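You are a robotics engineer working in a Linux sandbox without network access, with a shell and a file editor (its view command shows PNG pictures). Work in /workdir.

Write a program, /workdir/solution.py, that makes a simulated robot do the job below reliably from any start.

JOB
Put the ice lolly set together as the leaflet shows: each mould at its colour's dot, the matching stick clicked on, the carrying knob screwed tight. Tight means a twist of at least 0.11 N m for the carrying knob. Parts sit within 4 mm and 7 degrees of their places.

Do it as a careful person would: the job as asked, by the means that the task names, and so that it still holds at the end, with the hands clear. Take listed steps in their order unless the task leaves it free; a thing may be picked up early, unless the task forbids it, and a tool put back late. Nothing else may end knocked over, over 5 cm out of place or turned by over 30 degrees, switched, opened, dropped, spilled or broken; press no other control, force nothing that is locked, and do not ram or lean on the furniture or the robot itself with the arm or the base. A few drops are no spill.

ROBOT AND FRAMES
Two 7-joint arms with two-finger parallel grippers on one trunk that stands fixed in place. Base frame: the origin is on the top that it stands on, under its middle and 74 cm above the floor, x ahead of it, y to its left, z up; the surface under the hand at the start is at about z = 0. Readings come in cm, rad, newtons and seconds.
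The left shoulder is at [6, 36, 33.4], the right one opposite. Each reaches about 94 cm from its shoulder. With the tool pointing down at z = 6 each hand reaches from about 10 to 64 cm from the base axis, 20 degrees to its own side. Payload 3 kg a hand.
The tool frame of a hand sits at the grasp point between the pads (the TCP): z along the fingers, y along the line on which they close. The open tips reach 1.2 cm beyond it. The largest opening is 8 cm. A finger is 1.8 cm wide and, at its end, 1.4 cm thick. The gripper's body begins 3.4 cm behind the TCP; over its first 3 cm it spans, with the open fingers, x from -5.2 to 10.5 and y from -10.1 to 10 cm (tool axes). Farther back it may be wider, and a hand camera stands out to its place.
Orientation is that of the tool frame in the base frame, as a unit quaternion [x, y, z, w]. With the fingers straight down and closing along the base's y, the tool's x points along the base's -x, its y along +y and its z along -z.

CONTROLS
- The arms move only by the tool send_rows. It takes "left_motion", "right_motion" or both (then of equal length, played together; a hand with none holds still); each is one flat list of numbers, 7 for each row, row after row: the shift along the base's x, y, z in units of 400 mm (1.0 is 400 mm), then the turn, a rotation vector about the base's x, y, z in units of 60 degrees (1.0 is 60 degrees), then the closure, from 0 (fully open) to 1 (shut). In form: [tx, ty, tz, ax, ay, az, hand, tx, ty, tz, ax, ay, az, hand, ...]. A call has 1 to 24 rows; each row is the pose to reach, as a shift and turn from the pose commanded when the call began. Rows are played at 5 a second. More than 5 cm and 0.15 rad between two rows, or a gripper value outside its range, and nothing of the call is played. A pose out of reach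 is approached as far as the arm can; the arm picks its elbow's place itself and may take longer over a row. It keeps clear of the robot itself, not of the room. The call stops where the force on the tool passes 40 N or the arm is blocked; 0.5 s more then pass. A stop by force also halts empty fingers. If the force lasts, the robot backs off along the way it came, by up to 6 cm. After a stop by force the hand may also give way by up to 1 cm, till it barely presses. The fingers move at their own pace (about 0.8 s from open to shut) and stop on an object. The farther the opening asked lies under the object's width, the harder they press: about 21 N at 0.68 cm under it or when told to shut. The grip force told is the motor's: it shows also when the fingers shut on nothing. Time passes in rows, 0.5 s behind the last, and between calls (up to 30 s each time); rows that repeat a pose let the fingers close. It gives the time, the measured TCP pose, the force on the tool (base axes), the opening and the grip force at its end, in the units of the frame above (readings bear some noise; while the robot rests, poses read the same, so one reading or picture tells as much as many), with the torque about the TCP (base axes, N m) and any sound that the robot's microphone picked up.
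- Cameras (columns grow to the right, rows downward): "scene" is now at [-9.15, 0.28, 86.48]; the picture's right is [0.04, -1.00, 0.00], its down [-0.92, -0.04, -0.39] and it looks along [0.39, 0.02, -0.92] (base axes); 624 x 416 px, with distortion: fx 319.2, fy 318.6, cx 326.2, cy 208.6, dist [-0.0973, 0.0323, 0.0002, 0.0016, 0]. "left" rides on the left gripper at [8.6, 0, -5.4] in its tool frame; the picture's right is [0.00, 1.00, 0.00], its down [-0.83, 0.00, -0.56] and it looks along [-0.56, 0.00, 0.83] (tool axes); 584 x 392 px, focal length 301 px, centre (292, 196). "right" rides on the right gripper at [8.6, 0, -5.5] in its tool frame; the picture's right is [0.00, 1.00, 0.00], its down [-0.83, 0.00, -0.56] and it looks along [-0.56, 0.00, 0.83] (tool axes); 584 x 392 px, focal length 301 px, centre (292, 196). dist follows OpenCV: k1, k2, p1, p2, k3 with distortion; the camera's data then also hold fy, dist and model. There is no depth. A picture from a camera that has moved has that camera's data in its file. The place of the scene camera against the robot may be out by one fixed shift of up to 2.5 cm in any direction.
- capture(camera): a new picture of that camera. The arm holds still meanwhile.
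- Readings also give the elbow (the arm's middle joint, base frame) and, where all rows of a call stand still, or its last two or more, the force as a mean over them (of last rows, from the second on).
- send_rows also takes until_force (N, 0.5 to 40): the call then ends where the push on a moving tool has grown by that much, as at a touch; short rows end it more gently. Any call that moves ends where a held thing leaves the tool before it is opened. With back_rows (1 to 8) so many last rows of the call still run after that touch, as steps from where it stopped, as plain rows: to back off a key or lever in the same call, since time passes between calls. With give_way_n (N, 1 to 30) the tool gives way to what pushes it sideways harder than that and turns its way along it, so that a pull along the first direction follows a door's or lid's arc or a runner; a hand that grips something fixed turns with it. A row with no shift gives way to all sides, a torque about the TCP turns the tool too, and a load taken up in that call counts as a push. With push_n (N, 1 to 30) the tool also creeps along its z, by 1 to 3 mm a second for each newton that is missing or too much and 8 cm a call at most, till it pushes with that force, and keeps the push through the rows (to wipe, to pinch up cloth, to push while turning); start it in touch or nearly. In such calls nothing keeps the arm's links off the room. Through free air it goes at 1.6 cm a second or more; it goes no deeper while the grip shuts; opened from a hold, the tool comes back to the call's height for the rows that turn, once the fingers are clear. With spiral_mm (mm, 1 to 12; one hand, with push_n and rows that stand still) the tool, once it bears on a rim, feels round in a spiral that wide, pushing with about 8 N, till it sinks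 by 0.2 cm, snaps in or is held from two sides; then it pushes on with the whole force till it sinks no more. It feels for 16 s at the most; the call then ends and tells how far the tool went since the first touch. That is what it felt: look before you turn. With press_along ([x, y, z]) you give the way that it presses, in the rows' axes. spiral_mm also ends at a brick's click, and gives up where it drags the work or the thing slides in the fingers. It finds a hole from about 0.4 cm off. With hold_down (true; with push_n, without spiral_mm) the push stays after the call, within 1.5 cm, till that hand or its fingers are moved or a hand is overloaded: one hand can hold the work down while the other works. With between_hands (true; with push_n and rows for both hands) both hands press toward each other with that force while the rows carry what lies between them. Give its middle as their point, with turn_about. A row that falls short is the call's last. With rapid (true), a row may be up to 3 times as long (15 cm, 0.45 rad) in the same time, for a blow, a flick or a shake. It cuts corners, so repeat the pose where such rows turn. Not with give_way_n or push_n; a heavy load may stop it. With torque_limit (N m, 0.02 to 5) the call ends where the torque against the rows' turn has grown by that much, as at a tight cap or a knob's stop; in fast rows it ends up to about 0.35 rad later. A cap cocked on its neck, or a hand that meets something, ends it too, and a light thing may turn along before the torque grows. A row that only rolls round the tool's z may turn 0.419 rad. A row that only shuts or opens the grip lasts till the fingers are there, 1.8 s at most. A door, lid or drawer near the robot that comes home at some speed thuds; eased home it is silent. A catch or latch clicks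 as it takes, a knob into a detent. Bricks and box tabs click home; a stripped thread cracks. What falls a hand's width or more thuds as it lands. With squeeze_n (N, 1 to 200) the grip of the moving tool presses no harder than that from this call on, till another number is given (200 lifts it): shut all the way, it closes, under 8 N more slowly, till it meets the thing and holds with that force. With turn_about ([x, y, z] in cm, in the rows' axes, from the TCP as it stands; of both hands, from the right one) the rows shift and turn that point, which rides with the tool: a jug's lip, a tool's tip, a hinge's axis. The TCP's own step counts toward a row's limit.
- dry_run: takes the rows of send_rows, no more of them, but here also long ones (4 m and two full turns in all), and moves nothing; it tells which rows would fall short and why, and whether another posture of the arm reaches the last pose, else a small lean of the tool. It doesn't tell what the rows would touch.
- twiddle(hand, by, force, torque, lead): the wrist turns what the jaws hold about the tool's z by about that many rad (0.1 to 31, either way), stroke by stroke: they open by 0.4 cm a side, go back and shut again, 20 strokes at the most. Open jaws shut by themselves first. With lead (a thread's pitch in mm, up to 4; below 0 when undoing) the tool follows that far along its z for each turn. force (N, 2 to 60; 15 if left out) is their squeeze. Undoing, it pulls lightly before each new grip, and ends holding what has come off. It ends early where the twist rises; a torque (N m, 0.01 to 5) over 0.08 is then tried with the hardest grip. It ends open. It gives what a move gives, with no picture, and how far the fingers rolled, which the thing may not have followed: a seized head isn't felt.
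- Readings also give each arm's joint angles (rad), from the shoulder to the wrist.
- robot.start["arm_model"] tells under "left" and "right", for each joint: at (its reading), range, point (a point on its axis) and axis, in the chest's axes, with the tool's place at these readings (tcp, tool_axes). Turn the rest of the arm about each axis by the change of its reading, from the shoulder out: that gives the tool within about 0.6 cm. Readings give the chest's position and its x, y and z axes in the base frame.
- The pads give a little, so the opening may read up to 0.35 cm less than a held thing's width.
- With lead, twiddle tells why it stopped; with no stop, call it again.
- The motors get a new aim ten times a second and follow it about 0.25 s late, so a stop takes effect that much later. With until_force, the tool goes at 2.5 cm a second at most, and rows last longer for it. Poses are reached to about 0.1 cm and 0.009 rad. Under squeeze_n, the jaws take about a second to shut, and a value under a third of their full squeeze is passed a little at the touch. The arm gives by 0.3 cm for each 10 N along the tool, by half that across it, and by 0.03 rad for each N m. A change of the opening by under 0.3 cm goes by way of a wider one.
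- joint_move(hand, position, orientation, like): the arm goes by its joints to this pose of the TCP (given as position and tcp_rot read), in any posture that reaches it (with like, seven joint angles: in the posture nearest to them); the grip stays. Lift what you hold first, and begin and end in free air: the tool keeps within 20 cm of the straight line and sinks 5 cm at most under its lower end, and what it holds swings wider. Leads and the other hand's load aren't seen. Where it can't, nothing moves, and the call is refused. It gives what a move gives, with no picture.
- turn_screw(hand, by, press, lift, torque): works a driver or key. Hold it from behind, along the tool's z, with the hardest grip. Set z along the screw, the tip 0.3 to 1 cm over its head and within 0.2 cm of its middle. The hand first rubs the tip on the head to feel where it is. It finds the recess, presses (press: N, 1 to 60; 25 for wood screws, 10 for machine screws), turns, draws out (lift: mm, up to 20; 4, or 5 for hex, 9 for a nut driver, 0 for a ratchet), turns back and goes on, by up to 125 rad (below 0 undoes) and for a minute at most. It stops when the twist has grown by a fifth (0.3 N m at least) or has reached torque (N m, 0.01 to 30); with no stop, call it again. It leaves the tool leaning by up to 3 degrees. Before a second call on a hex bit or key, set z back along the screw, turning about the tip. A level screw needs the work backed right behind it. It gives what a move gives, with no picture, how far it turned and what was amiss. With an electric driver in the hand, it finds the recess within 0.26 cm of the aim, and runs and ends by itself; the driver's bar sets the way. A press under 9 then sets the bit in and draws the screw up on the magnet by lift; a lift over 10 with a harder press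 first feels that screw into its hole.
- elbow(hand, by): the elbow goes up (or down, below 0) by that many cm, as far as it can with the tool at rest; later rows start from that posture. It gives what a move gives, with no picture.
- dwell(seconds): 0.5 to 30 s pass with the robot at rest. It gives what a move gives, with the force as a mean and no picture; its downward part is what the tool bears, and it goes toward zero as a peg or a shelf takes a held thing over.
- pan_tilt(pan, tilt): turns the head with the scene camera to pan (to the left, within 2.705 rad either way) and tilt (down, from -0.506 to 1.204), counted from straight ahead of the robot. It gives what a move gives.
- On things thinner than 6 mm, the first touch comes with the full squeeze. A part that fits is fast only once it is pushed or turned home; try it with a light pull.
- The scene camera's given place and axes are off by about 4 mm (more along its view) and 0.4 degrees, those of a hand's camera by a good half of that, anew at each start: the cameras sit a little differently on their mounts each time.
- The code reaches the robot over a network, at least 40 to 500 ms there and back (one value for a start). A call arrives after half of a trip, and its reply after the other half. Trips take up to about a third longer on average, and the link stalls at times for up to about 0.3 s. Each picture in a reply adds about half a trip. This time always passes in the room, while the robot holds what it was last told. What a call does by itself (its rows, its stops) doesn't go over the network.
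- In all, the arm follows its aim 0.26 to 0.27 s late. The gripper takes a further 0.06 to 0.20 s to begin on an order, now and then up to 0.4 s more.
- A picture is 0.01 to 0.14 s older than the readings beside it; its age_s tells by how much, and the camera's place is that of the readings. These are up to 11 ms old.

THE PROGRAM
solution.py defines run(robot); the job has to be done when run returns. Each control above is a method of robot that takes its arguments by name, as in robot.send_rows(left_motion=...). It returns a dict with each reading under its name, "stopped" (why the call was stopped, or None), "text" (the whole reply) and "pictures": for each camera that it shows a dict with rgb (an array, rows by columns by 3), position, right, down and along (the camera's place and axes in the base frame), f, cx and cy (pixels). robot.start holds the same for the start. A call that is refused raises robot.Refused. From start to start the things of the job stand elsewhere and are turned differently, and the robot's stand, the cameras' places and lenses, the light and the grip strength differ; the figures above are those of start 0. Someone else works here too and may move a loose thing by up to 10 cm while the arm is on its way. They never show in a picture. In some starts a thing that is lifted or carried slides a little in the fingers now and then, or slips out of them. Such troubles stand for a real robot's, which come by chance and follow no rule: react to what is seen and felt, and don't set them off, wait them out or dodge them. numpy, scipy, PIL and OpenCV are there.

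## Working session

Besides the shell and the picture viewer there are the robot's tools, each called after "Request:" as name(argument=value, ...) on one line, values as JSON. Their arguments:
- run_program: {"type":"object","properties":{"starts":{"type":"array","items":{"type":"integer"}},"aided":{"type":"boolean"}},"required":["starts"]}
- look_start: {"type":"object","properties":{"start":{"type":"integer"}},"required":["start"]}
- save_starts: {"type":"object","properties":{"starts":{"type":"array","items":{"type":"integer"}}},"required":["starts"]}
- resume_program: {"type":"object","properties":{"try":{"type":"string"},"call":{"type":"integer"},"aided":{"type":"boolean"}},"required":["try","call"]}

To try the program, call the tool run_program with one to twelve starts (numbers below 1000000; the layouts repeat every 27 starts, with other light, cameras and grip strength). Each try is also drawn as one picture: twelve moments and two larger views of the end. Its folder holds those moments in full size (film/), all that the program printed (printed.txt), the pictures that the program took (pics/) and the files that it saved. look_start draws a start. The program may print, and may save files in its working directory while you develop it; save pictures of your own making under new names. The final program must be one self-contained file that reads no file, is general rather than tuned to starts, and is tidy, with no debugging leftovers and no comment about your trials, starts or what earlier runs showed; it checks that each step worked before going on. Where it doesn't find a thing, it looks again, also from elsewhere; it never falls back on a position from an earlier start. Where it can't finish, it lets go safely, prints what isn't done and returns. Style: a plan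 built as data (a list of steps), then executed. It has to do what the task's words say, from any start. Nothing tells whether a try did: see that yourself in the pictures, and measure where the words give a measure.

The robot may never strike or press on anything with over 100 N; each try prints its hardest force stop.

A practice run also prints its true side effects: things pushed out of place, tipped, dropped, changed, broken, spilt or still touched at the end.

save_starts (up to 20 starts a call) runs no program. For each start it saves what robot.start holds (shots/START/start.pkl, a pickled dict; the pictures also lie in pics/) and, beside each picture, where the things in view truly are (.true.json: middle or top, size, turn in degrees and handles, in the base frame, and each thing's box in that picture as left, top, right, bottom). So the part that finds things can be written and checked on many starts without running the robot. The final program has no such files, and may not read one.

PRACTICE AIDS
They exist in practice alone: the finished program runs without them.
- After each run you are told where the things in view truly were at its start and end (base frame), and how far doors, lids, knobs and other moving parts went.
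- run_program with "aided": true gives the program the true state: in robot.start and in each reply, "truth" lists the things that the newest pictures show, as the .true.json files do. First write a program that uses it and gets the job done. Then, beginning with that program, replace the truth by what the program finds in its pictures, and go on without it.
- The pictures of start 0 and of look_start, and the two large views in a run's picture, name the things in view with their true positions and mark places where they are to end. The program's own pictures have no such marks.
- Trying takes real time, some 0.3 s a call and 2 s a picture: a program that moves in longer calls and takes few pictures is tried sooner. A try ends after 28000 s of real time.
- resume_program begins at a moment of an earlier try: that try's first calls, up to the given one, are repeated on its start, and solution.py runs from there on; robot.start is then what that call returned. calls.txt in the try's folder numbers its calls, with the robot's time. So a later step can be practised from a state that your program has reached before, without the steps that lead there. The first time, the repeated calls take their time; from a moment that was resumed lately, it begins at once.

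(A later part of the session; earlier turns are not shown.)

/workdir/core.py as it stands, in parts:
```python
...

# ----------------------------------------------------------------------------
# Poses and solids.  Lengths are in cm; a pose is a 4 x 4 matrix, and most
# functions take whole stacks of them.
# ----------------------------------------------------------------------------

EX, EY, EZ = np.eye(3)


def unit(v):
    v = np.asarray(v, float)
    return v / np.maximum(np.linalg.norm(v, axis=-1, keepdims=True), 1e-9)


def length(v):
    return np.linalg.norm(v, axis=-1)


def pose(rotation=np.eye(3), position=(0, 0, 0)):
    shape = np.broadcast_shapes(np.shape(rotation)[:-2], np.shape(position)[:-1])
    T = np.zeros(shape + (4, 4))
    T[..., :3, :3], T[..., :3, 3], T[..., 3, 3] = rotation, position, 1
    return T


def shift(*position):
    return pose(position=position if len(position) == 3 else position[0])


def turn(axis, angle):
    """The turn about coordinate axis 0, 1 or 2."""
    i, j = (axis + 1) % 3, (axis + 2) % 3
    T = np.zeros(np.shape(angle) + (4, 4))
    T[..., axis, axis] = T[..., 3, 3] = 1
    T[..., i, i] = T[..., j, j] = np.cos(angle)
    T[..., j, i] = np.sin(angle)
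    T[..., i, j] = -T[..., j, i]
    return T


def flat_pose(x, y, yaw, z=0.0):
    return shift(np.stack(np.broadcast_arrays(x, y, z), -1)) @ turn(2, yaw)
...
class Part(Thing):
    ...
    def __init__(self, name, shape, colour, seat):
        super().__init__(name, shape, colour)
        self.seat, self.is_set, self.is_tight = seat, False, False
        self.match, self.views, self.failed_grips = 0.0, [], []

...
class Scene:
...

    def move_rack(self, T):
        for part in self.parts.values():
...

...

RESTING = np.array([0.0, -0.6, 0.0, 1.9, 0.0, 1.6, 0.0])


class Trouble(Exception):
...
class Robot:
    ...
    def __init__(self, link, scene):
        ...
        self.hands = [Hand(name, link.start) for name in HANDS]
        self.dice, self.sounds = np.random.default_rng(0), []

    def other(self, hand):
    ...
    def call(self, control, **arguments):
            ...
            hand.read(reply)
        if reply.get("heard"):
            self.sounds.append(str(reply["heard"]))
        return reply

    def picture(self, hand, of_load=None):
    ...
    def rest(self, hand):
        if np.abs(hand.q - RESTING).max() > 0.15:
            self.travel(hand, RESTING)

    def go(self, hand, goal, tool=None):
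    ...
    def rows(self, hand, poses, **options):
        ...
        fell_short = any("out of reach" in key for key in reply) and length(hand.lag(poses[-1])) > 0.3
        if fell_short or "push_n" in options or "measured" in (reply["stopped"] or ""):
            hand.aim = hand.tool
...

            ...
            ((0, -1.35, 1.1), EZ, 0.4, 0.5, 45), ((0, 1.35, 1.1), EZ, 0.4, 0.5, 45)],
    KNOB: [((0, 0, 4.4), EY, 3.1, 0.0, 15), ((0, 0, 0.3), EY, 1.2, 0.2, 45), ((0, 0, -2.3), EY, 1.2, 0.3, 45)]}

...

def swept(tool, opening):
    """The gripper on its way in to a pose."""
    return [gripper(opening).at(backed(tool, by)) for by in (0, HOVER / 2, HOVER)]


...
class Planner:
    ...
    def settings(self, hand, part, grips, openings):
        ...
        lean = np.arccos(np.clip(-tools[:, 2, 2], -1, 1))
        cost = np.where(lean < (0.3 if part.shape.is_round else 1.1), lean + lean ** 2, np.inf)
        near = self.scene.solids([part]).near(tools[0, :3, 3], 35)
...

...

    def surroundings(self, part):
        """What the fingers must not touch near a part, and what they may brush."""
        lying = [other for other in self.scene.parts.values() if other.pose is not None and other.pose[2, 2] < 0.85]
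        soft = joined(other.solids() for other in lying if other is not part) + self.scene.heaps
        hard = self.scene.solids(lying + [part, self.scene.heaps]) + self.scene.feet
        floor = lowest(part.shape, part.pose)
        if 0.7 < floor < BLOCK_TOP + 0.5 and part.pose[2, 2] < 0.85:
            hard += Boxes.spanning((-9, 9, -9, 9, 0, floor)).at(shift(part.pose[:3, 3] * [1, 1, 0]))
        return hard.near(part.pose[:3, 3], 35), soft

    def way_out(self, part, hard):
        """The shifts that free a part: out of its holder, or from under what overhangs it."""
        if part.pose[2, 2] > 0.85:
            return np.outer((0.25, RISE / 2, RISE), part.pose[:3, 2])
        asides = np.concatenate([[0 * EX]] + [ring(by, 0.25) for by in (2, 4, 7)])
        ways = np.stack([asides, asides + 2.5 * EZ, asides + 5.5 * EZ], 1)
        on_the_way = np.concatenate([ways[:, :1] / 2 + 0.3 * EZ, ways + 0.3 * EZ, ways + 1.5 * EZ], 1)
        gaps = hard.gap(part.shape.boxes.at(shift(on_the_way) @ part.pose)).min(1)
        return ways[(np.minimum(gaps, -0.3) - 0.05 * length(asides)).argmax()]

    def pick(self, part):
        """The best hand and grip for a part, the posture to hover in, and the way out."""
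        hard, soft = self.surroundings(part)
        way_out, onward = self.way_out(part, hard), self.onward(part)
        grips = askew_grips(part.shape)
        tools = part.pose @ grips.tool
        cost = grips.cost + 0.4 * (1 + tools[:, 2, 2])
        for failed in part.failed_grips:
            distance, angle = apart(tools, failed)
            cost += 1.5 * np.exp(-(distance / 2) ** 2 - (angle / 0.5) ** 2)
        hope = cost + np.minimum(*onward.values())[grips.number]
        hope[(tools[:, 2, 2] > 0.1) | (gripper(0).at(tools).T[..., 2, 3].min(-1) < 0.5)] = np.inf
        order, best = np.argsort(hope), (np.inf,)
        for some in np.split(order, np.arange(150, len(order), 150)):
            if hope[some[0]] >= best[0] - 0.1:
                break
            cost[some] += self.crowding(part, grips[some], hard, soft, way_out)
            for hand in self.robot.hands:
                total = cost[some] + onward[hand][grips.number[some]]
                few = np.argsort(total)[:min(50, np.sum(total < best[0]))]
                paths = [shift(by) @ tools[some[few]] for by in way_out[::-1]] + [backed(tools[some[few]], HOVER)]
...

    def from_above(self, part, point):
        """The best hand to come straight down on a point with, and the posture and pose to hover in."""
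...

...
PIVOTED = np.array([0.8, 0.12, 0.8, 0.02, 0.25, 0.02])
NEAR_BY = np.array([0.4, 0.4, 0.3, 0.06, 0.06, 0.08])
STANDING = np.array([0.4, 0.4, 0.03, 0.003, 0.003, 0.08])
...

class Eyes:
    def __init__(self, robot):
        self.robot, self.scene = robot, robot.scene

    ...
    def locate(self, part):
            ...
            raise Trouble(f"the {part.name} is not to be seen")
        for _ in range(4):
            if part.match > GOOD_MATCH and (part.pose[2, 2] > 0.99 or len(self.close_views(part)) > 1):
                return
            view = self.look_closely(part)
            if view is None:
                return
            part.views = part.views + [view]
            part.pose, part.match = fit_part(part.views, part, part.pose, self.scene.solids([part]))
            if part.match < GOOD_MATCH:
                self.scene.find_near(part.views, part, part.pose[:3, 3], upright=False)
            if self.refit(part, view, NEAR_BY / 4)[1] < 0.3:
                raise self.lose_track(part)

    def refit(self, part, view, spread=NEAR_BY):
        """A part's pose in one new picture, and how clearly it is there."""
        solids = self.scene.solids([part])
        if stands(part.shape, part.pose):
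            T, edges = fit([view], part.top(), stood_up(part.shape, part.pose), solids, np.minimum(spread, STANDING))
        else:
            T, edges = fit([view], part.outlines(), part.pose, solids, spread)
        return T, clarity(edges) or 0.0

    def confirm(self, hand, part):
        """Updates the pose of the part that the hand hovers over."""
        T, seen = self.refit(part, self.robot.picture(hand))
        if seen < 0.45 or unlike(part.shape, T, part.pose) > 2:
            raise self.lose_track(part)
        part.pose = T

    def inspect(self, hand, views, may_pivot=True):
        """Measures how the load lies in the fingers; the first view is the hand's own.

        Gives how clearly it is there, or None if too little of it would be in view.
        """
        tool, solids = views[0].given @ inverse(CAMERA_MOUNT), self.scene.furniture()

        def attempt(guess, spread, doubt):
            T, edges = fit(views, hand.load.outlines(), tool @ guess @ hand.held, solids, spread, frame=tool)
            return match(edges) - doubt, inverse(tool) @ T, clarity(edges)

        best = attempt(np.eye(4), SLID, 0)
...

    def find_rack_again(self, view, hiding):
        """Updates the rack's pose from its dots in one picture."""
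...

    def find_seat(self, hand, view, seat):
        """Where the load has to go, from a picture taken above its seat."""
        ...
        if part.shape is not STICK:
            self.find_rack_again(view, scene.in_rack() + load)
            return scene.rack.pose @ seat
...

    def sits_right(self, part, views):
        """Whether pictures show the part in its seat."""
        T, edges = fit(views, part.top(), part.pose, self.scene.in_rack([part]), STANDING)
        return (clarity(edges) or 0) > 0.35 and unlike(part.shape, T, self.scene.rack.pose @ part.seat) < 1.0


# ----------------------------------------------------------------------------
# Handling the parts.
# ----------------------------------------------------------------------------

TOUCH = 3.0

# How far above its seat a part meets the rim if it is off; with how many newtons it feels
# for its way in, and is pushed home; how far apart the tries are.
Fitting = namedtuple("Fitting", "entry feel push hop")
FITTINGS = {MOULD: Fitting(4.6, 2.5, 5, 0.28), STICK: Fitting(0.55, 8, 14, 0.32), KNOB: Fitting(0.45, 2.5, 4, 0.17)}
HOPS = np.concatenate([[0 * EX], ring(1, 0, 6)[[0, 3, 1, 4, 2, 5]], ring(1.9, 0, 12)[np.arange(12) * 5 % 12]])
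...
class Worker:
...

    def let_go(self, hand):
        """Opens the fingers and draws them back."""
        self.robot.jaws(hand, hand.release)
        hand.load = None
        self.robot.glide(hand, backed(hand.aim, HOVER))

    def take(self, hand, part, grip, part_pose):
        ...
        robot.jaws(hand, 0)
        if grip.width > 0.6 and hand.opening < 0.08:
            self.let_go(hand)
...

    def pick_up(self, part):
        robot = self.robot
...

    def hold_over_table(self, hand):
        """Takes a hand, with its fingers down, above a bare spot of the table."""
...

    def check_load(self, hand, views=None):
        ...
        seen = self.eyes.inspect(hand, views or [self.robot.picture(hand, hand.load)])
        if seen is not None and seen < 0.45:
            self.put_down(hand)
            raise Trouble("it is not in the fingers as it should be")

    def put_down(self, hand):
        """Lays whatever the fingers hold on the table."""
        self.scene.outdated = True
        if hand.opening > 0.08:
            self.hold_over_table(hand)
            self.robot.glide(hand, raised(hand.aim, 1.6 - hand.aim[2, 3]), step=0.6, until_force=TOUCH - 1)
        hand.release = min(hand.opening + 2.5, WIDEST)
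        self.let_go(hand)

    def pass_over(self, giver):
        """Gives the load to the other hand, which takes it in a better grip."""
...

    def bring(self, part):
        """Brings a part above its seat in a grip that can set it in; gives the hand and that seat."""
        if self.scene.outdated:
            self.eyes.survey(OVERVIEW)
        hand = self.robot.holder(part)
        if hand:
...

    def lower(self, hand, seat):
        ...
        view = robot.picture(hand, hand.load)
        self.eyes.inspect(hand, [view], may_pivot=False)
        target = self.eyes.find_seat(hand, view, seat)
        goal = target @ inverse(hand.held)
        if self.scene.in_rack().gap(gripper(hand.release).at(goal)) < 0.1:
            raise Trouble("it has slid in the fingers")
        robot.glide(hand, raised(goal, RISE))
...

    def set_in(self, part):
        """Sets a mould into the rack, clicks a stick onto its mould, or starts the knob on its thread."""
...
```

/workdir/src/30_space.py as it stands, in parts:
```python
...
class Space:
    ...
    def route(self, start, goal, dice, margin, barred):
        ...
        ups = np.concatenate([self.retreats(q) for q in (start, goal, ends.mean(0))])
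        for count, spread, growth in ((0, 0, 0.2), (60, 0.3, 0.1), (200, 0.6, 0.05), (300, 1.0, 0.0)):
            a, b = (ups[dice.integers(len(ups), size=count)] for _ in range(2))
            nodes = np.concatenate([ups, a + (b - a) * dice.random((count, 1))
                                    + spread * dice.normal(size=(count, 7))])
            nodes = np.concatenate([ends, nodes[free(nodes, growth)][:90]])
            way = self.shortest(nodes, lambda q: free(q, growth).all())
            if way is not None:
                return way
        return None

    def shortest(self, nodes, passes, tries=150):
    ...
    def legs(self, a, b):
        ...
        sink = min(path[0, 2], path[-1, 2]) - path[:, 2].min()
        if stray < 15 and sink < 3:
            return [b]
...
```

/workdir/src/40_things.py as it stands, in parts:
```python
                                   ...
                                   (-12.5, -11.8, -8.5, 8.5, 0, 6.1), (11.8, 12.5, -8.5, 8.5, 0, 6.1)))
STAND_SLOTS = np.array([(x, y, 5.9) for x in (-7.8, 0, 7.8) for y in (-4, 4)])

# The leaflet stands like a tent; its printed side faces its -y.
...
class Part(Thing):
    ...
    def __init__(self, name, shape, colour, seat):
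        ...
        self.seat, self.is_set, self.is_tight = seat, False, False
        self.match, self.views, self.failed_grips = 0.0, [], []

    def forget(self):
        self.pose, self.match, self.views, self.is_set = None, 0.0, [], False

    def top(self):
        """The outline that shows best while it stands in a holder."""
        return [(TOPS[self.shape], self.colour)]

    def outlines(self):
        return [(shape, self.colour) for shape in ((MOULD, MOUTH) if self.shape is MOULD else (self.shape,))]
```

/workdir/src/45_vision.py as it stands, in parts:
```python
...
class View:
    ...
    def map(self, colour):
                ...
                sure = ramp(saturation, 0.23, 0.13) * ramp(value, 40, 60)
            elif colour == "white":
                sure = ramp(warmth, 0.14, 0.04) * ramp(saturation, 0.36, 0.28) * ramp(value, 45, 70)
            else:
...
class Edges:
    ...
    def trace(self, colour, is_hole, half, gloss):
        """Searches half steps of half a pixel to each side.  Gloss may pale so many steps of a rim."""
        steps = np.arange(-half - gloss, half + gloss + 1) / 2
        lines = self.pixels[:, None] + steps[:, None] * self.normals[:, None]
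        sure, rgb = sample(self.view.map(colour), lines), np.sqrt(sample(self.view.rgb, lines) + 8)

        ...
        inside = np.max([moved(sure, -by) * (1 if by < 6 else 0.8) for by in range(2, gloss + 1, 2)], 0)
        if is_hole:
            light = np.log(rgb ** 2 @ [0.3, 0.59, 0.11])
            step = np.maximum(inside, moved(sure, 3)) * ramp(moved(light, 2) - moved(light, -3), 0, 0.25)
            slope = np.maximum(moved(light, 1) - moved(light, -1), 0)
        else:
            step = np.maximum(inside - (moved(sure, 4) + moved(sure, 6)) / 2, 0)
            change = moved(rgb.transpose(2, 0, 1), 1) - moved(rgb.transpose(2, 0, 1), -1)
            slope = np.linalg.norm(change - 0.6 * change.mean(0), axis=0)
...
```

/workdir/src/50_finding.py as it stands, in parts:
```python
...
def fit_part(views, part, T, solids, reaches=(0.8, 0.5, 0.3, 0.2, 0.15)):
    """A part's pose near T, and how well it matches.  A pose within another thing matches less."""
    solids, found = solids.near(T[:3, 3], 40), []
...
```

```bash
cd /workdir && cp -r src src_021 && python3 - <<'EOF'
import re
def sub(path, old, new, count=1):
    s = open(path).read()
    assert s.count(old) >= 1, (path, old[:60])
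    assert count != 1 or s.count(old) == 1, (path, old[:60], s.count(old))
    open(path, 'w').write(s.replace(old, new))

# ---- routes
p = 'src/30_space.py'
sub(p, '''        for count, spread, growth in ((0, 0, 0.2), (60, 0.3, 0.1), (200, 0.6, 0.05), (300, 1.0, 0.0)):
            a, b = (ups[dice.integers(len(ups), size=count)] for _ in range(2))
            nodes = np.concatenate([ups, a + (b - a) * dice.random((count, 1))
                                    + spread * dice.normal(size=(count, 7))])
            nodes = np.concatenate([ends, nodes[free(nodes, growth)][:90]])
            way = self.shortest(nodes, lambda q: free(q, growth).all())
            if way is not None:
                return way
        return None
''', '''        for count, growth in ((0, 0.2), (60, 0.1)):
            a, b = (ups[dice.integers(len(ups), size=count)] for _ in range(2))
            nodes = np.concatenate([ups, a + (b - a) * dice.random((count, 1)) + 0.3 * dice.normal(size=(count, 7))])
            way = self.shortest(np.concatenate([ends, nodes[free(nodes, growth)]]), lambda q: free(q, growth).all())
            if way is not None:
                return way
        for growth in (0.05, 0.0):
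            way = self.explore(ends, lambda q: free(q, growth), dice)
            if way is not None:
                nodes = np.concatenate([ends, way, ups])
                return self.shortest(nodes, lambda q: free(q, growth).all()) or list(way) + [goal]
        return None

    def explore(self, ends, free, dice, tries=400):
        """Grows a tree of postures from each end till the two meet; gives the postures on that way."""
        trees = [[end[None]] for end in ends]

        def grow(tree, target):
            branch = tree[length(np.array([branch[-1] for branch in tree]) - target).argmin()]
            steps = self.between(branch[-1], target)
            blocked = np.flatnonzero(~free(steps))
            if not len(blocked) or blocked[0] > 2:
                tree.append(np.vstack([branch, steps[blocked[0] - 2] if len(blocked) else target]))
            return tree[-1][-1], not len(blocked)

        for k in range(tries):
            tree, other = trees[k % 2], trees[1 - k % 2]
            size, around = len(tree), tree[dice.integers(len(tree))][-1]
            tip = grow(tree, around + dice.uniform(0.1, 0.7) * dice.normal(size=7))[0]
            if len(tree) > size and grow(other, tip)[1]:
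                return np.concatenate([trees[0][-1][1:], trees[1][-1][-2:0:-1]])
        return None
''')
sub(p, '''        if stray < 15 and sink < 3:''', '''        if stray < 15 and sink < 3 and np.abs(b - a).max() < 2.6:''')

# ---- things
p = 'src/40_things.py'
sub(p, '''STAND_SLOTS = np.array([(x, y, 5.9) for x in (-7.8, 0, 7.8) for y in (-4, 4)])
''', '''ABOVE_STAND = Boxes.spanning((-13.7, 13.7, -9.7, 9.7, 6.1, 20))
''')
sub(p, '''    def top(self):
        """The outline that shows best while it stands in a holder."""
        return [(TOPS[self.shape], self.colour)]

    def outlines(self):
        return [(shape, self.colour) for shape in ((MOULD, MOUTH) if self.shape is MOULD else (self.shape,))]
''', '''    def lies(self):
        return self.pose is not None and self.pose[2, 2] < 0.85

    def top(self):
        """The outline that shows best while it stands in a holder."""
        return [(TOPS[self.shape], self.tracked_as)]

    def outlines(self, colour=None):
        shapes = (MOULD, MOUTH) if self.shape is MOULD else (self.shape,)
        return [(shape, colour or self.tracked_as) for shape in shapes]
''')
sub(p, '''        self.match, self.views, self.failed_grips = 0.0, [], []
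''', '''        self.match, self.views, self.failed_grips = 0.0, [], []
        self.tracked_as = "pale" if colour == "white" else colour
''')

# ---- vision
p = 'src/45_vision.py'
sub(p, '''            elif colour == "white":
                sure = ramp(warmth''', '''            elif colour in ("white", "pale"):
                sure = ramp(warmth''')
sub(p, '''        """Searches half steps of half a pixel to each side.  Gloss may pale so many steps of a rim."""''',
'''        """Searches half steps of half a pixel to each side.  Gloss may pale so many steps of a rim.

        A pale thing is a white one that may be seen against other white, by its shading alone.
        """''')
sub(p, '''        if is_hole:
            light = np.log(rgb ** 2 @ [0.3, 0.59, 0.11])
            step''', '''        light = np.log(rgb ** 2 @ [0.3, 0.59, 0.11])
        if is_hole:
            step''')
sub(p, '''            change = moved(rgb.transpose''', '''            if colour == "pale":
                step = np.maximum(step, 0.8 * inside * ramp(np.abs(moved(light, 2) - moved(light, -2)), 0.02, 0.12))
            change = moved(rgb.transpose''')
p = 'src/50_finding.py'
sub(p, '''    solids, found = solids.near(T[:3, 3], 40), []
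    if T[2, 2] > 0.9995:
        found.append(fit(views, part.outlines()[-1:], T, solids, UPRIGHT, reaches) + (0.0,))
        T, reaches = found[0][0], reaches[1:]
    found.append(fit(views, part.outlines(), T,''', '''    solids, outlines, found = solids.near(T[:3, 3], 40), part.outlines(part.colour), []
    if T[2, 2] > 0.9995:
        found.append(fit(views, outlines[-1:], T, solids, UPRIGHT, reaches) + (0.0,))
        T, reaches = found[0][0], reaches[1:]
    found.append(fit(views, outlines, T,''')
EOF
grep -n "STAND_SLOTS\|STUD_TOP\|BLOCK_TOP" src/*.py tools/*.py | cut -c1-140; cat build.py py; cat tools/testplan.py; cat tools/pv.py
```

```text
src/40_things.py:60:RACK_TOP, STUD_TOP, STAND_TOP, BLOCK_TOP = 5.14, 6.3, 6.8, 2.2
src/40_things.py:61:RACK = Shape(slab(22.6, 13.6, 0, 0, RACK_TOP), slab(0.7, 0.7, 0, RACK_TOP, STUD_TOP))
src/65_planning.py:125:        if 0.7 < floor < BLOCK_TOP + 0.5 and part.pose[2, 2] < 0.85:
import glob,sys
def build(out='solution.py',extra=(),upto='99'):
    parts=[open(f).read().strip('\n') for f in sorted(glob.glob('/workdir/src/*.py')) if f.split('/')[-1][:2]<=upto]+[open(f).read().strip('\n') for f in extra]
    open('/workdir/'+out,'w').write('\n\n\n'.join(parts)+'\n')
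if __name__=='__main__':
    build('core.py'); build('solution.py',sys.argv[1:])
#!/bin/bash
cd /workdir; OMP_NUM_THREADS=1 OPENBLAS_NUM_THREADS=1 PYTHONPATH=$PYTHONPATH:/workdir:/workdir/tools exec python "$@"
from dev import *
from multiprocessing import Pool
class Link:
    def __init__(s,d): s.start=d
def setup(f):
    s=int(re.search(r'start(\d+)',f).group(1)); d=pickle.load(open(f'/workdir/shots/{s%27}/start.pkl','rb'))
    F=pickle.load(open(f[:-7]+'found.pkl','rb')); sc=Scene(d); sc.unseen=Boxes()
    sc.rack.pose,sc.leaflet.pose,sc.stand.pose=F['rack'],F['leaf'],F['stand']; sc.heaps=Boxes(*F['heaps']); sc.back,sc.right,sc.left=F['table']
    for n,p in sc.parts.items(): p.pose,p.match=F['res'][n]
    R=Robot(Link(d),sc)
    for h in R.hands: h.q=RESTING.copy(); h.tool=h.arm.tool(h.q)
    return s,sc,R,Planner(R)
def desc(g,sh):
    b=grips_of(sh)[g.number]; return f"z{b.tool[2,3]:.1f}w{g.width}p{np.degrees(np.arccos(-b.tool[2,2].clip(-1,1))):.0f}"+(f"s{g.short}" if g.short else '')+(f"k{np.degrees(apart(b.tool,g.tool)[1]):.0f}" if g.cost>b.cost else '')
def one(f):
    s,sc,R,P=setup(f); out=[]; t0=time.time()
    for n in [f'{c} {k}' for k in ('mould','stick') for c in ('yellow','orange','red','purple','blue','green')]+['knob']:
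        p=sc.parts[n]; t=time.time(); o=f'{n[:3]}{n.split()[-1][0]} t{np.degrees(np.arccos(p.pose[2,2])):.0f}: '
        try:
            h,g,q,w=P.pick(p); o+=h.name[0]+desc(g,p.shape)+(f' out{w[0].round(0)}' if length(w[0])>1 else '')
            p.pose=None; h.load,h.held,h.opening=p,inverse(grips_of(p.shape).tool[g.number]),g.width; k=0
            for k in range(3):
                c,q,seat=P.settings(h,p,grips_of(p.shape).tool[g.number][None],[g.opening])
                if c[0]<np.inf: break
                g,qa,Ta,qb,Tb=P.passing(h,g.opening); h.load=None; h=R.other(h); h.load,h.held,h.opening=p,inverse(grips_of(p.shape).tool[g.number]),g.width; o+=' > '+h.name[0]+desc(g,p.shape)
            o+=f' set{c[0]:.1f}'; odd=k or c[0]>1.5 or g.cost>0.7
        except Trouble as e: o+=' TROUBLE '+str(e); odd=1
        for h in R.hands: h.load=None
        p.pose=sc.rack.pose@p.seat
        if odd: out.append('\n   '+o+f' {time.time()-t:.0f}s')
    return f'start {s} {time.time()-t0:.0f}s'+''.join(out)
if __name__=='__main__':
    print([len(grips_of(s)) for s in (MOULD,STICK,KNOB)])
    fs=[f for f in FILES if not any(a.isdigit() for a in sys.argv) or re.search(r'start(\d+)',f).group(1) in sys.argv]
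    for o in Pool(2).imap(one,fs): print(o,flush=True)
"""pv.py RUN out.png k[:part] ... : pictures with the believed outline of a part."""
from rl import *
R=Run(sys.argv[1]); ims=[]
for a in sys.argv[2:]:
    k,_,n=a.partition(':'); n=n.replace('_',' ')
    k=int(k) if k[0]!='c' else max(i for i,P in enumerate(R.pics) if P['n']<=int(k[1:]))
    w,h,v,t=R.view(k); items=[]
    if n:
        p=w.scene.parts[n]; hd=w.robot.holder(p); items=[(p.shape,hd.tool@hd.held if hd else p.pose,(255,0,255))]
    im=draw(v,items,sc=1); cv2.putText(im,f'{k} c{R.pics[k]["n"]} {h.name}',(5,15),0,.5,(0,255,255)); ims.append(im)
tile(ims,min(3,len(ims)) if len(ims)!=4 else 2,'view/pv.png')
```

```bash
cd /workdir && cat > /tmp/sub.py <<'EOF'
def sub(path, old, new, count=1):
    s = open(path).read()
    assert s.count(old) >= 1, (path, old[:60])
    assert count != 1 or s.count(old) == 1, (path, old[:60], s.count(old))
    open(path, 'w').write(s.replace(old, new))
def between(path, a, b, new):
    """replace from the start of a up to (not including) b; b=None: to the end"""
    s = open(path).read()
    assert s.count(a) == 1, (path, a, s.count(a))
    i = s.index(a); j = len(s) if b is None else s.index(b, i + 1)
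    open(path, 'w').write(s[:i] + new + s[j:])
EOF
cp /tmp/sub.py tools/sub.py && ./py - <<'EOF'
from sub import *
p = 'src/60_robot.py'
sub(p, '''RESTING = np.array([0.0, -0.6, 0.0, 1.9, 0.0, 1.6, 0.0])
''', '''RESTING = np.array([0.0, -0.6, 0.0, 1.9, 0.0, 1.6, 0.0])
EMPTY = 0.08
''')
sub(p, '''        self.dice, self.sounds = np.random.default_rng(0), []
''', '''        self.dice, self.sounds, self.stopped = np.random.default_rng(0), [], ""
''')
sub(p, '''        if reply.get("heard"):
            self.sounds.append(str(reply["heard"]))
        return reply
''', '''        self.sounds.append(str(reply.get("heard")))
        self.stopped = reply["stopped"] or ""
        for hand in self.hands:
            if hand.load and hand.opening < EMPTY:
                hand.load, self.scene.outdated = None, True
                for either in self.hands:
                    either.aim = either.tool
                raise Trouble("it slipped out of the fingers")
        return reply
''')
sub(p, '''        if np.abs(hand.q - RESTING).max() > 0.15:
            self.travel(hand, RESTING)
''', '''        """Takes an arm up and back; if the other arm bars its way, that one goes first."""
        if np.abs(hand.q - RESTING).max() > 0.15:
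            try:
                self.travel(hand, RESTING)
            except NoWay:
                self.travel(self.other(hand), RESTING)
                self.travel(hand, RESTING)
''')
sub(p, '''"measured" in (reply["stopped"] or ""):''', '''"measured" in self.stopped:''')
sub(p, '''        if fell_short or "push_n" in options or''', '''        if fell_short or''')

p = 'src/55_scene.py'
sub(p, '''    def move_rack(self, T):''', '''    def lying_near(self, part):
        """The parts that lie so near a part that they may touch it, the nearest first."""
        distances = {other: length(other.pose[:3, 3] - part.pose[:3, 3])
                     for other in self.parts.values() if other.lies() and other is not part}
        return [other for other in sorted(distances, key=distances.get) if distances[other] < 10]

    def off_seat(self, part, T):
        return unlike(part.shape, T, self.rack.pose @ part.seat)

    def move_rack(self, T):''')

p = 'src/65_planning.py'
sub(p, '''KNOB: [((0, 0, 4.4), EY, 3.1, 0.0, 15),''', '''KNOB: [((0, 0, 4.4), EY, 3.1, 0.0, 0),''')
sub(p, '''

def swept(tool, opening):''', '''
# The hand hovers in that posture; brushes tells whether the fingers may touch a part that lies beside.
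Pick = namedtuple("Pick", "hand grip posture way_out brushes")


def swept(tool, opening):''')
sub(p, '''(0.3 if part.shape.is_round else 1.1)''', '''(0.4 if part.shape.is_round else 1.1)''')
between(p, '    def surroundings(self, part):', '    def from_above(self', '''    def surroundings(self, part):
        """What the fingers must not touch near a part, and the parts that lie about."""
        lying = [other for other in self.scene.parts.values() if other.lies() and other is not part]
        hard = self.scene.solids(lying + [part, self.scene.heaps]) + self.scene.feet
        floor = lowest(part.shape, part.pose)
        if 0.7 < floor < BLOCK_TOP + 0.5 and part.lies():
            hard += Boxes.spanning((-9, 9, -9, 9, 0, floor)).at(shift(part.pose[:3, 3] * [1, 1, 0]))
        return hard.near(part.pose[:3, 3], 35), joined(other.solids() for other in lying)

    def way_out(self, part, hard):
        """The shifts that free a part: out of its holder, or from under what overhangs it."""
        if not part.lies():
            return np.outer((0.25, RISE / 2, RISE), part.pose[:3, 2])
        asides = np.concatenate([[0 * EX]] + [ring(by, 0.25) for by in (2, 4, 7, 10)])
        ways = np.stack([asides, asides + 2.5 * EZ, asides + 5.5 * EZ], 1)
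        on_the_way = np.concatenate([ways[:, :1] / 2 + 0.3 * EZ, ways + 0.3 * EZ, ways + 1.5 * EZ], 1)
        moved = part.shape.boxes.at(shift(on_the_way) @ part.pose)
        gaps = np.minimum(hard.gap(moved).min(1), -0.3)
        if self.scene.stand.pose is not None and part.pose[2, 3] < STAND_TOP - 1:
            gaps += np.minimum(ABOVE_STAND.at(self.scene.stand.pose).gap(moved)[:, -1], 0)
        return ways[(gaps - 0.05 * length(asides)).argmax()]

    def pick(self, part):
        """The best way to pick a part up, or None."""
        hard, lying = self.surroundings(part)
        way_out, onward = self.way_out(part, hard), self.onward(part)
        grips = askew_grips(part.shape)
        tools = part.pose @ grips.tool
        cost = grips.cost + 0.4 * (1 + tools[:, 2, 2])
        for failed in part.failed_grips:
            distance, angle = apart(tools, failed)
            cost += 1.5 * np.exp(-(distance / 2) ** 2 - (angle / 0.5) ** 2)
        hope = cost + np.minimum(*onward.values())[grips.number]
        hope[(tools[:, 2, 2] > 0.1) | (gripper(0).at(tools).T[..., 2, 3].min(-1) < 0.5)] = np.inf
        order, least, best = np.argsort(hope), np.inf, None
        for some in np.split(order, np.arange(150, len(order), 150)):
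            if hope[some[0]] >= least - 0.1:
                break
            crowding, brushes = self.crowding(part, grips[some], hard, lying, way_out)
            for hand in self.robot.hands:
                total = cost[some] + crowding + onward[hand][grips.number[some]]
                few = np.argsort(total)[:min(50, np.sum(total < least))]
                paths = [shift(by) @ tools[some[few]] for by in way_out[::-1]] + [backed(tools[some[few]], HOVER)]
                q, effort = self.reach(hand, np.stack(paths, 1), [part])
                if len(few) and (total[few] + effort).min() < least:
                    k = (total[few] + effort).argmin()
                    least, best = total[few[k]] + effort[k], Pick(hand, grips[some[few[k]]], q[k], way_out, brushes[few[k]])
        return best

    def crowding(self, part, grips, hard, lying, way_out):
        """For each grip: the cost of too little room and of a poor view, and whether it brushes a part."""
        tools, heaps = part.pose @ grips.tool, self.scene.heaps
        cost = tightness(hard.gap(gripper(grips.opening).at(tools), 1.5))
        some, brushes = cost < np.inf, np.zeros(len(grips), bool)
        if some.any():
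            sweep = swept(tools[some], grips.opening[some])
            carried = [gripper(grips.width[some]).at(shift(by) @ tools[some]) for by in way_out]
            points = apply(part.pose, probes(part.shape)[0])
            eyes = (backed(tools[some], HOVER) @ CAMERA_MOUNT)[:, :3, 3]
            brushes[some] = least_gap(lying, sweep) < -0.1
            cost[some] = (tightness(least_gap(hard, sweep + carried)) + tightness(least_gap(lying + heaps, sweep), -0.8)
                          + np.where(least_gap(part.solids(), sweep) < 0.05, np.inf, 0)
                          + [1.5 * (hard + lying + heaps).hides(eye, points).mean() for eye in eyes])
        return cost + 3 * brushes, brushes

''')

p = 'src/70_looking.py'
sub(p, '''NEAR_BY = ''', '''ASKEW = np.array([0.6, 0.3, 0.6, 0.15, 0.25, 0.15])
NEAR_BY = ''')
sub(p, '''

class Eyes:''', '''

def is_missing(seen, least):
    """Whether a clarity shows that a thing is not there, as against hidden."""
    return seen is not None and seen < least


class Eyes:''')
between(p, '        for _ in range(4):\n            if part.match > GOOD_MATCH and', '    def find_rack_again', '''        for _ in range(4):
            if part.match > GOOD_MATCH and (part.pose[2, 2] > 0.99 or len(self.close_views(part)) > 1):
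                return
            view = self.look_closely(part)
            if view is None:
                return
            part.views = part.views + [view]
            if len(part.views) > 1:
                part.pose, part.match = fit_part(part.views, part, part.pose, self.scene.solids([part]))
                if part.match < GOOD_MATCH:
                    self.scene.find_near(part.views, part, part.pose[:3, 3], upright=False)
                if is_missing(self.refit(part, view, NEAR_BY / 4)[1], 0.3):
                    raise self.lose_track(part)

    def refit(self, part, view, spread=NEAR_BY):
        """A part's pose in one new picture, and how clearly it is there."""
        solids = self.scene.solids([part])
        if stands(part.shape, part.pose):
            T, edges = fit([view], part.top(), stood_up(part.shape, part.pose), solids, np.minimum(spread, STANDING))
        else:
            T, edges = fit([view], part.outlines(), part.pose, solids, spread)
        return T, clarity(edges)

    def confirm(self, hand, part):
        """Updates the pose of the part that the hand hovers over; earlier pictures count if they agree."""
        view = self.robot.picture(hand)
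        T, seen = self.refit(part, view)
        if seen is None:
            return
        if seen < 0.45 or unlike(part.shape, T, part.pose) > 2:
            raise self.lose_track(part)
        if part.lies():
            agreed, edges = fit(self.close_views(part) + [view], part.outlines(), part.pose, self.scene.solids([part]))
            if (clarity([found for found in edges if found.view is view]) or 0) > seen - 0.1:
                T = agreed
        part.pose = T

    def inspect(self, hand, views, may_pivot=True):
        """Measures how the load lies in the fingers; the first view is the hand's own.

        Gives how clearly it is there, or None if too little of it would be in view.
        """
        tool, solids = views[0].given @ inverse(CAMERA_MOUNT), self.scene.furniture()

        def attempt(guess, spread, doubt):
            T, edges = fit(views, hand.load.outlines(), tool @ guess @ hand.held, solids, spread, frame=tool)
            return match(edges) - doubt, inverse(tool) @ T, clarity(edges)

        best = attempt(np.eye(4), SLID, 0)
        guesses = [(np.eye(4), PIVOTED, 0.04), (np.eye(4), ASKEW, 0.08)]
        guesses += [(turn(1, pitch) @ shift(x, 0, z), PIVOTED, 0.04 + 0.1 * abs(pitch))
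                    for pitch, x, z in itertools.product((0, -0.3, 0.3, -0.6, 0.6), (-0.5, 0.5), (0, 1))]
        guesses += [(turn(axis, angle), ASKEW, 0.1) for axis in (0, 2) for angle in (-0.3, 0.3)]
        for k, guess in enumerate(guesses if may_pivot and best[2] is not None else []):
            if k > 1 and (best[2] or 0) > 0.75:
                break
            best = max(best, attempt(*guess), key=lambda one: one[0])
        if (best[2] or 0) > (0.45 if may_pivot else 0.6):
            hand.held = best[1]
        return best[2]

''')
between(p, '    def find_rack_again', '    def find_seat', '''    def find_rack_again(self, views, hiding):
        """Updates the rack's pose from its dots."""
        rack, edges = fit(views, [(DOTS[colour], colour) for colour in COLOURS], self.scene.rack.pose, hiding,
                          IN_RACK, (0.8, 0.4, 0.2, 0.15))
        if is_missing(clarity(edges), 0.4):
            raise self.lose_track(self.scene.rack)
        self.scene.move_rack(rack)

''')
sub(p, '''self.find_rack_again(view, scene''', '''self.find_rack_again([view], scene''', 0)
between(p, '    def sits_right', None, '''    def sits_right(self, part, views):
        """Whether pictures show the part in its seat."""
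        T, edges = fit(views, part.top(), part.pose, self.scene.in_rack([part]), STANDING)
        return not is_missing(clarity(edges), 0.35) and self.scene.off_seat(part, T) < 1.0

    def review(self):
        """Looks the set over; a part that is not seen in its seat is no longer taken as set."""
        scene = self.scene
        if scene.outdated:
            self.survey(OVERVIEW)
        views = self.view_rack()
        self.find_rack_again(views, scene.in_rack())
        for part in [part for part in scene.parts.values() if part.is_set and not self.sits_right(part, views)]:
            print(f"The {part.name} is not seen in its seat.")
            part.is_set, part.is_tight, scene.outdated = False, False, True
''')

p = 'src/80_handling.py'
between(p, '# How far above its seat', 'HOPS =', '''# How far above its seat a part meets the rim if it is off; with how many newtons it feels for its
# way in, and is pushed home; how far apart the tries are; how near its seat it counts as put there.
Fitting = namedtuple("Fitting", "entry feel push hop near")
FITTINGS = {MOULD: Fitting(4.6, 2.5, 5, 0.28, 0.6), STICK: Fitting(0.55, 8, 14, 0.32, 1.1),
            KNOB: Fitting(0.45, 2.5, 4, 0.17, 0.9)}
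''')
sub(p, 'TOUCH = 3.0\n', 'TOUCH, FINGERTIP = 3.0, 1.2\n')
sub(p, '''    def let_go(self, hand):
        """Opens the fingers and draws them back."""
        self.robot.jaws(hand, hand.release)
        hand.load = None
''', '''    def get_ready_for(self, part):
        for hand in self.robot.hands:
            if hand.load not in (None, part):
                self.put_down(hand)
        if self.scene.outdated:
            self.eyes.survey(OVERVIEW)

    def let_go(self, hand):
        """Opens the fingers and draws them back."""
        hand.load = None
        self.robot.jaws(hand, hand.release)
''')
sub(p, 'if grip.width > 0.6 and hand.opening < 0.08:', 'if hand.opening < EMPTY:')
between(p, '    def pick_up(self, part):', '    def hold_over_table', '''    def plan_pick(self, part):
        self.eyes.locate(part)
        return self.planner.pick(part)

    def pick_up(self, part):
        """Picks a part up; another that lies in the way is laid aside first.  Gives the hand."""
        pick = self.plan_pick(part)
        for other in self.scene.lying_near(part):
            if pick is None or pick.brushes or len(part.failed_grips) > 1:
                aside = self.plan_pick(other)
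                if aside and not aside.brushes:
                    self.lift(other, aside)
                    self.put_down(aside.hand)
                    pick = self.plan_pick(part)
        if pick is None:
            part.views, part.match = [], 0.0
            raise Trouble("there is no grip that an arm can reach")
        self.lift(part, pick)
        return pick.hand

    def lift(self, part, pick):
        robot, hand, grip = self.robot, pick.hand, pick.grip
        part.failed_grips.append(part.pose @ grip.tool)
        robot.jaws(hand, grip.opening)
        robot.go(hand, pick.posture, backed(part.pose @ grip.tool, HOVER))
        self.eyes.confirm(hand, part)
        if self.planner.surroundings(part)[0].gap(gripper(grip.opening).at(part.pose @ grip.tool)) < -0.1:
            raise Trouble("there is less room than it seemed")
        for stirred in self.scene.lying_near(part) + [part]:
            stirred.views = []
        self.take(hand, part, grip, part.pose)
        start = hand.aim
        part.forget()
        for by in pick.way_out:
            if not robot.glide(hand, shift(by) @ start, step=0.8, until_force=10):
                self.scene.outdated = True
                self.let_go(hand)
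                raise Trouble("it did not come away")
        part.failed_grips, part.was_pressed = [], False

''')
sub(p, '''        if seen is not None and seen < 0.45:
            self.put_down(hand)''', '''        if is_missing(seen, 0.45):
            self.put_down(hand)''')
between(p, '    def put_down(self, hand):', '    def pass_over', '''    def put_down(self, hand):
        """Lays the load on a bare spot of the table."""
        self.hold_over_table(hand)
        self.robot.glide(hand, raised(hand.aim, 1.6 - hand.aim[2, 3]), step=0.6, until_force=TOUCH - 1)
        hand.load.pose, hand.release = hand.tool @ hand.held, min(hand.opening + 2.5, WIDEST)
        self.let_go(hand)

''')
sub(p, '''        if self.scene.outdated:
            self.eyes.survey(OVERVIEW)
        hand = self.robot.holder(part)''', '''        hand = self.robot.holder(part)''')
sub(p, '''        self.eyes.inspect(hand, [view], may_pivot=False)
        target = self.eyes.find_seat(hand, view, seat)
        goal = target @ inverse(hand.held)
        if self.scene.in_rack().gap(gripper(hand.release).at(goal)) < 0.1:
''', '''        seen = self.eyes.inspect(hand, [view], may_pivot=False)
        target = self.eyes.find_seat(hand, view, seat)
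        goal = target @ inverse(hand.held)
        if is_missing(seen, 0.3) or self.scene.in_rack().gap(gripper(hand.release).at(goal)) < 0.1:
''')
between(p, '    def set_in(self, part):', None, '''    def hover_over(self, part, height, opening):
        """Brings a hand, with its fingers down, above a point on the axis of a part on the rack."""
        hand, posture, tool = self.planner.from_above(part, part.pose[:3, 3] + height * EZ)
        self.robot.jaws(hand, opening)
        self.robot.go(hand, posture, tool)
        self.eyes.find_rack_again([self.robot.picture(hand)], self.scene.in_rack() + part.solids())
        return hand

    def press_on_top(self, hand, part, force):
        """Presses on an upright part with the fingers shut, and so feels how high it stands."""
        reach = part.shape.points[:, 2].max() + FINGERTIP
        top = shift(part.pose[:3, 3] + reach * EZ) @ frame_along(-EZ, hand.aim[:3, 0])
        self.robot.jaws(hand, 0)
        self.robot.glide(hand, raised(top, 1.2), until_force=TOUCH)
        self.press(hand, 2.5, force)
        part.pose = raised(part.pose, -hand.lag(top)[2])
        self.robot.glide(hand, raised(hand.aim, HOVER))

    def is_at_seat(self, part):
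        if self.robot.holder(part) or part.was_pressed:
            return False
        self.eyes.locate(part)
        return self.scene.off_seat(part, part.pose) < FITTINGS[part.shape].near

    def set_in(self, part):
        """Sets a mould into the rack, clicks a stick onto its mould, or starts the knob on its thread."""
        self.get_ready_for(part)
        self.robot.sounds.clear()
        if not self.is_at_seat(part):
            hand, seat = self.bring(part)
            self.robot.sounds.clear()
            part.pose, part.match = self.lower(hand, seat), 1.0
            self.let_go(hand)
            if not self.eyes.sits_right(part, [self.robot.picture(hand)]):
                raise self.eyes.lose_track(part)
        if part.shape is STICK and not self.clicked():
            part.was_pressed = True
            self.press_on_top(self.hover_over(part, 6, 0), part, FITTINGS[STICK].push)
            if not self.clicked() and abs(part.pose[2, 3] - part.seat[2, 3]) > 0.25:
                raise self.eyes.lose_track(part)
        part.is_set, part.was_pressed = True, False

    def tighten(self, knob):
        """Turns the knob until the twist stops two strokes running, then feels that it is down."""
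        robot, stops = self.robot, 0
        self.get_ready_for(knob)
        hand = self.hover_over(knob, KNOB_GRIP, KNOB_WIDTH + 1.5)
        hand.release = KNOB_WIDTH + 1.5
        for _ in range(16):
            head = shift(knob.pose[:3, 3] + KNOB_GRIP * EZ)
            robot.roll(hand, -max(0, (hand.room_to_roll()[0] - 0.2) // KNOB_FLATS) * KNOB_FLATS)
            if robot.glide(hand, head @ frame_along(-EZ, hand.aim[:3, 0]), step=0.8, until_force=TOUCH):
                robot.jaws(hand, 0)
            if abs(hand.opening - KNOB_WIDTH) > 0.25:
                self.let_go(hand)
                knob.is_set = False
                raise self.eyes.lose_track(knob)
            stops = stops + 1 if self.stroke(hand, knob) else 0
            if stops == 2:
                break
            robot.jaws(hand, hand.release)
        self.let_go(hand)
        self.press_on_top(hand, knob, TOUCH)
        knob.is_tight = stops == 2 and abs(knob.pose[2, 3] - SCREWED_DOWN) < 0.25
        if not knob.is_tight:
            raise Trouble("it is not screwed down yet")

    def stroke(self, hand, knob):
        """Turns the knob as far as the wrist goes; tells whether the twist of a tight knob ended that.

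        A push holds the light rack still meanwhile.
        """
        robot, before = self.robot, hand.q[6]
        angle = hand.room_to_roll()[1] - 0.4
        robot.glide(hand, raised(hand.aim, -0.3))
        robot.roll(hand, angle, 0.08 + THREAD_PITCH * angle / (2 * np.pi), torque_limit=TIGHT)
        height = knob.pose[2, 3] - THREAD_PITCH * abs(hand.q[6] - before) / (2 * np.pi)
        knob.pose = raised(knob.pose, max(height, SCREWED_DOWN) - knob.pose[2, 3])
        return "torque" in robot.stopped

    def withdraw(self):
        """Lays down whatever is still held and takes the hands away."""
        for hand in self.robot.hands:
            with contextlib.suppress(Trouble):
                if hand.load:
                    self.put_down(hand)
                self.robot.rest(hand)
''')
sub('src/40_things.py', '''        self.seat, self.is_set, self.is_tight = seat, False, False
''', '''        self.seat, self.is_set, self.is_tight, self.was_pressed = seat, False, False, False
''')

open('src/90_plan.py', 'w').write('''# ----------------------------------------------------------------------------
# The job.
# ----------------------------------------------------------------------------

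# A step works on a part till that part has the state named; first the parts in needs have to be set.
# The steps of one stage are those of one picture on the leaflet.
Step = namedtuple("Step", "stage text action part state needs")

ROWS = (("yellow", "orange", "red"), ("purple", "blue", "green"))
PLAN = ([Step(2 + row, f"set the {colour} mould at its dot", Worker.set_in, f"{colour} mould", "is_set", [])
         for row, colours in enumerate(ROWS) for colour in colours]
        + [Step(4 + row, f"click the {colour} stick on", Worker.set_in, f"{colour} stick", "is_set", [f"{colour} mould"])
           for row, colours in enumerate(ROWS) for colour in colours]
        + [Step(6, "start the carrying knob on its stud", Worker.set_in, "knob", "is_set", []),
           Step(6, "screw the carrying knob tight", Worker.tighten, "knob", "is_tight", ["knob"])])
ATTEMPTS, PASSES, ROUNDS = 4, 2, 3


def is_done(step, parts):
    return getattr(parts[step.part], step.state)


def attempt(text, worker, action, *arguments):
    """Whatever goes wrong is reported and the work goes on; after a surprise, with a new look round."""
    try:
        action(*arguments)
    except Exception as trouble:
        worker.scene.outdated |= not isinstance(trouble, Trouble)
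        print(f"Trying to {text}: {trouble}.")


def carry_out(step, worker):
    """Tries a step until it has been seen to work."""
    parts = worker.scene.parts
    for _ in range(ATTEMPTS):
        if not is_done(step, parts) and all(parts[name].is_set for name in step.needs):
            attempt(step.text, worker, step.action, worker, parts[step.part])


def run(robot):
    worker = Worker(robot)
    attempt("get ready", worker, worker.get_ready)
    for _ in range(ROUNDS):
        for _, steps in itertools.groupby(PLAN, lambda step: step.stage):
            for step in list(steps) * PASSES:
                carry_out(step, worker)
        attempt("free the hands", worker, worker.withdraw)
        attempt("look the set over", worker, worker.eyes.review)
        undone = [step.text for step in PLAN if not is_done(step, worker.scene.parts)]
        if not undone:
            break
    attempt("take the hands away", worker, worker.withdraw)
    print("Not done: " + "; ".join(undone) + "." if undone else "The lolly set is put together.")
''')

p = 'tools/devlog.py'
sub(p, '''f'{p.name} {r[0].name} {_grip(r[1], p.shape)} q{r[2]}')[1])''', '''f'{p.name} {r[0].name} {_grip(r[1], p.shape)} q{r[2]} out{r[3][0]} {"BRUSHES" * bool(r[4])}' if r else f'{p.name} NONE')[1])''')
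sub(p, '''f'{p.name} {r[1]:.2f} moved''', '''f'{p.name} {r[1] and round(float(r[1]), 2)} moved''')
sub(p, '''_rows = Robot.rows''', '''_wrap(Eyes, 'confirm', lambda s, r, h, p: f'{p.name}' + _err(p, p.pose))
_wrap(Worker, 'press_on_top', lambda s, r, h, p, f: f'{p.name} z {p.pose[2, 3]:.2f}')
_wrap(Worker, 'put_down', lambda s, r, h: f'{h.name} {h.tool[:3, 3]}')
_route = Space.route
def _route2(self, start, goal, dice, margin, barred):
    t = time.process_time(); r = _route(self, start, goal, dice, margin, barred); t = time.process_time() - t
    if r is None or t > 2:
        _say('route', 'NONE' if r is None else len(r), f'({t:.1f}s)')
        _LOG.setdefault('routes', []).append((_S['n'], r, start, goal, margin, list(barred), 'left' if self.arm.shoulder[1] > 0 else 'right', _state(_S['w'])))
    return r
Space.route = _route2
_rows = Robot.rows''')
sub(p, '''    if 'file' not in k: _say('PRINT', *a)
''', '''    if 'file' not in k:
        _say('PRINT', *a); e = sys.exc_info()[1]
        if _S['w']: _LOG['events'].append(('print', str(a[0]), _state(_S['w'])))
        if e is not None and not isinstance(e, Trouble): _print('BUG', traceback.format_exc()[-700:])
''')
sub(p, 'import pickle, time, traceback', 'import pickle, sys, time, traceback')
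p = 'tools/testplan.py'
sub(p, 'h,g,q,w=P.pick(p);', 'pk=P.pick(p)\n            if pk is None: raise Trouble("no grip")\n            h,g,q,w,br=pk; o+="BRUSH "*bool(br);')
EOF
./py build.py tools/devlog.py && ./py -c "import core" && ./py -m pyflakes core.py 2>&1 | head; time ./py tools/testplan.py 2>&1 | cut -c1-150
```

```text
python3.13: No module named pyflakes
[388, 906, 1320]
start 0 49s
   blum t4: lz4.1w2.5p15s0.5 set0.3 1s
   oras t118: lz-3.4w0.3p135k15 > rz3.3w1.2p0 set0.0 4s
   reds t106: rz0.8w1.0p90s0.9k15 > lz3.3w1.2p0 set0.0 3s
   purs t119: lz-3.4w0.3p120 > rz3.3w1.2p0 set0.0 3s
   gres t118: lz0.8w1.0p90s0.9 > rz3.3w1.2p15 set0.5 4s
start 1 50s
   oram t1: lz4.1w2.5p15s0.5 set0.8 2s
   redm t0: rz4.0w2.5p30s0.5 set3.0 1s
   grem t0: rz4.0w2.5p30s0.5 set1.3 1s
   yels t121:  TROUBLE no grip 9s
   oras t119: rz-1.5w0.3p60s0.9k15 > lz3.3w1.2p15 set1.1 7s
   reds t118: lz-2.0w0.3p120k15 > rz3.3w1.2p15 set1.9 3s
start 2 37s
   oram t0: rz4.1w2.5p15s0.5 set0.3 1s
   blum t0: rz4.1w2.5p15s0.5 set0.4 1s
   purs t106: lz-3.4w1.2p120k15 > rz3.3w1.2p0 set0.0 3s
   knok t84: rz4.6w3.1p75s0.9 > lz-2.3w1.2p180 > rz4.4w3.1p15 set0.3 21s
start 6 30s
   yels t107: rz-3.4w0.3p120k45 out[4. 0. 0.] > lz3.3w1.2p0 set0.1 4s
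   reds t75: rz3.1w2.2p90k15 out[2. 0. 0.] > lz-3.4w0.3p180 > rz3.3w1.2p0 set0.4 5s
start 9 35s
   oram t0: rz4.1w2.5p15s0.5 set0.3 1s
   oras t107: rz1.1w0.4p90s0.9k45 > lz3.1w2.2p0 set0.1 3s
   reds t106: rz-2.0w1.2p90s0.5k30 > lz3.3w1.2p15 set1.0 4s
   gres t120: lz0.8w1.0p90s0.9 > rz3.3w1.2p0 set0.7 3s
   knok t1: rz4.4w3.1p45 > lz-2.3w1.2p105 > rz4.4w3.1p0 set0.0 16s
start 11 20s
   blum t0: rz3.6w4.5p0 set1.9 1s
   yels t105:  TROUBLE no grip 2s
   oras t69: rz-3.2w0.3p75s0.9 > lz3.3w1.2p0 set0.5 3s
   reds t118: rz-3.4w0.3p135k15 > lz3.3w1.2p15 set0.9 3s
   gres t107: lz-2.0w1.2p90k15 > rz3.1w2.2p0 set0.9 2s
start 14 21s
   oras t118: rz-3.4w0.3p150 > lz3.3w1.2p0 set0.0 2s
   purs t106: lz-3.6w1.2p105s0.9k15 > rz3.3w1.2p15 set0.5 3s
start 15 16s
   blus t98: rz-2.0w0.3p90k15 > lz3.3w1.2p0 set0.0 2s
start 17 18s
   oram t0: lz4.1w2.5p15s0.5 set0.4 1s
   blum t0: rz4.1w2.5p15s0.5 set0.6 1s
   oras t120: rz-2.0w0.3p90s0.5 > lz3.3w1.2p15 set0.4 2s
   reds t134: rz-1.8w0.3p75s0.9k15 out[2. 1. 0.] > lz3.3w1.2p15 set0.5 2s
   blus t106:  TROUBLE no grip 1s
start 19 16s
   redm t0: rz3.6w2.5p15k15 set0.3 1s
   blum t0: rz4.1w2.5p0s0.5k30 set0.0 1s
   oras t107:  TROUBLE no grip 1s
   purs t72:  TROUBLE no grip 1s
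   gres t119: lz-3.4w0.3p120 > rz3.3w1.2p0 set0.0 2s
   knok t0: rz4.9w3.1p15s0.5 set0.3 4s
start 23 22s
   oram t1: rz4.1w2.5p15s0.5 set0.3 1s
   oras t119: rz-2.0w0.3p105k15 > lz3.3w1.2p0 set0.0 3s
   purs t118: lz-3.4w0.3p120k45 > rz3.3w1.2p0 set0.0 4s
   gres t110: lz-2.2w0.3p105s0.9k30 out[-6. -3.  0.] > rz3.3w1.2p15 set1.6 4s
start 24 20s
   oram t2: lz3.6w2.5p0k15 set0.5 1s
   yels t107: rz-3.4w1.2p90k15 > lz3.3w1.2p0 set0.0 3s
   reds t64: rz0.8w1.0p90s0.9k15 > lz3.3w1.2p0 set0.1 3s
   blus t107: rz-1.9w1.2p75s0.5k15 out[4. 0. 0.] > lz3.1w2.2p0 set0.1 3s
real	2m56.120s
user	5m18.771s
sys	0m18.697s
```

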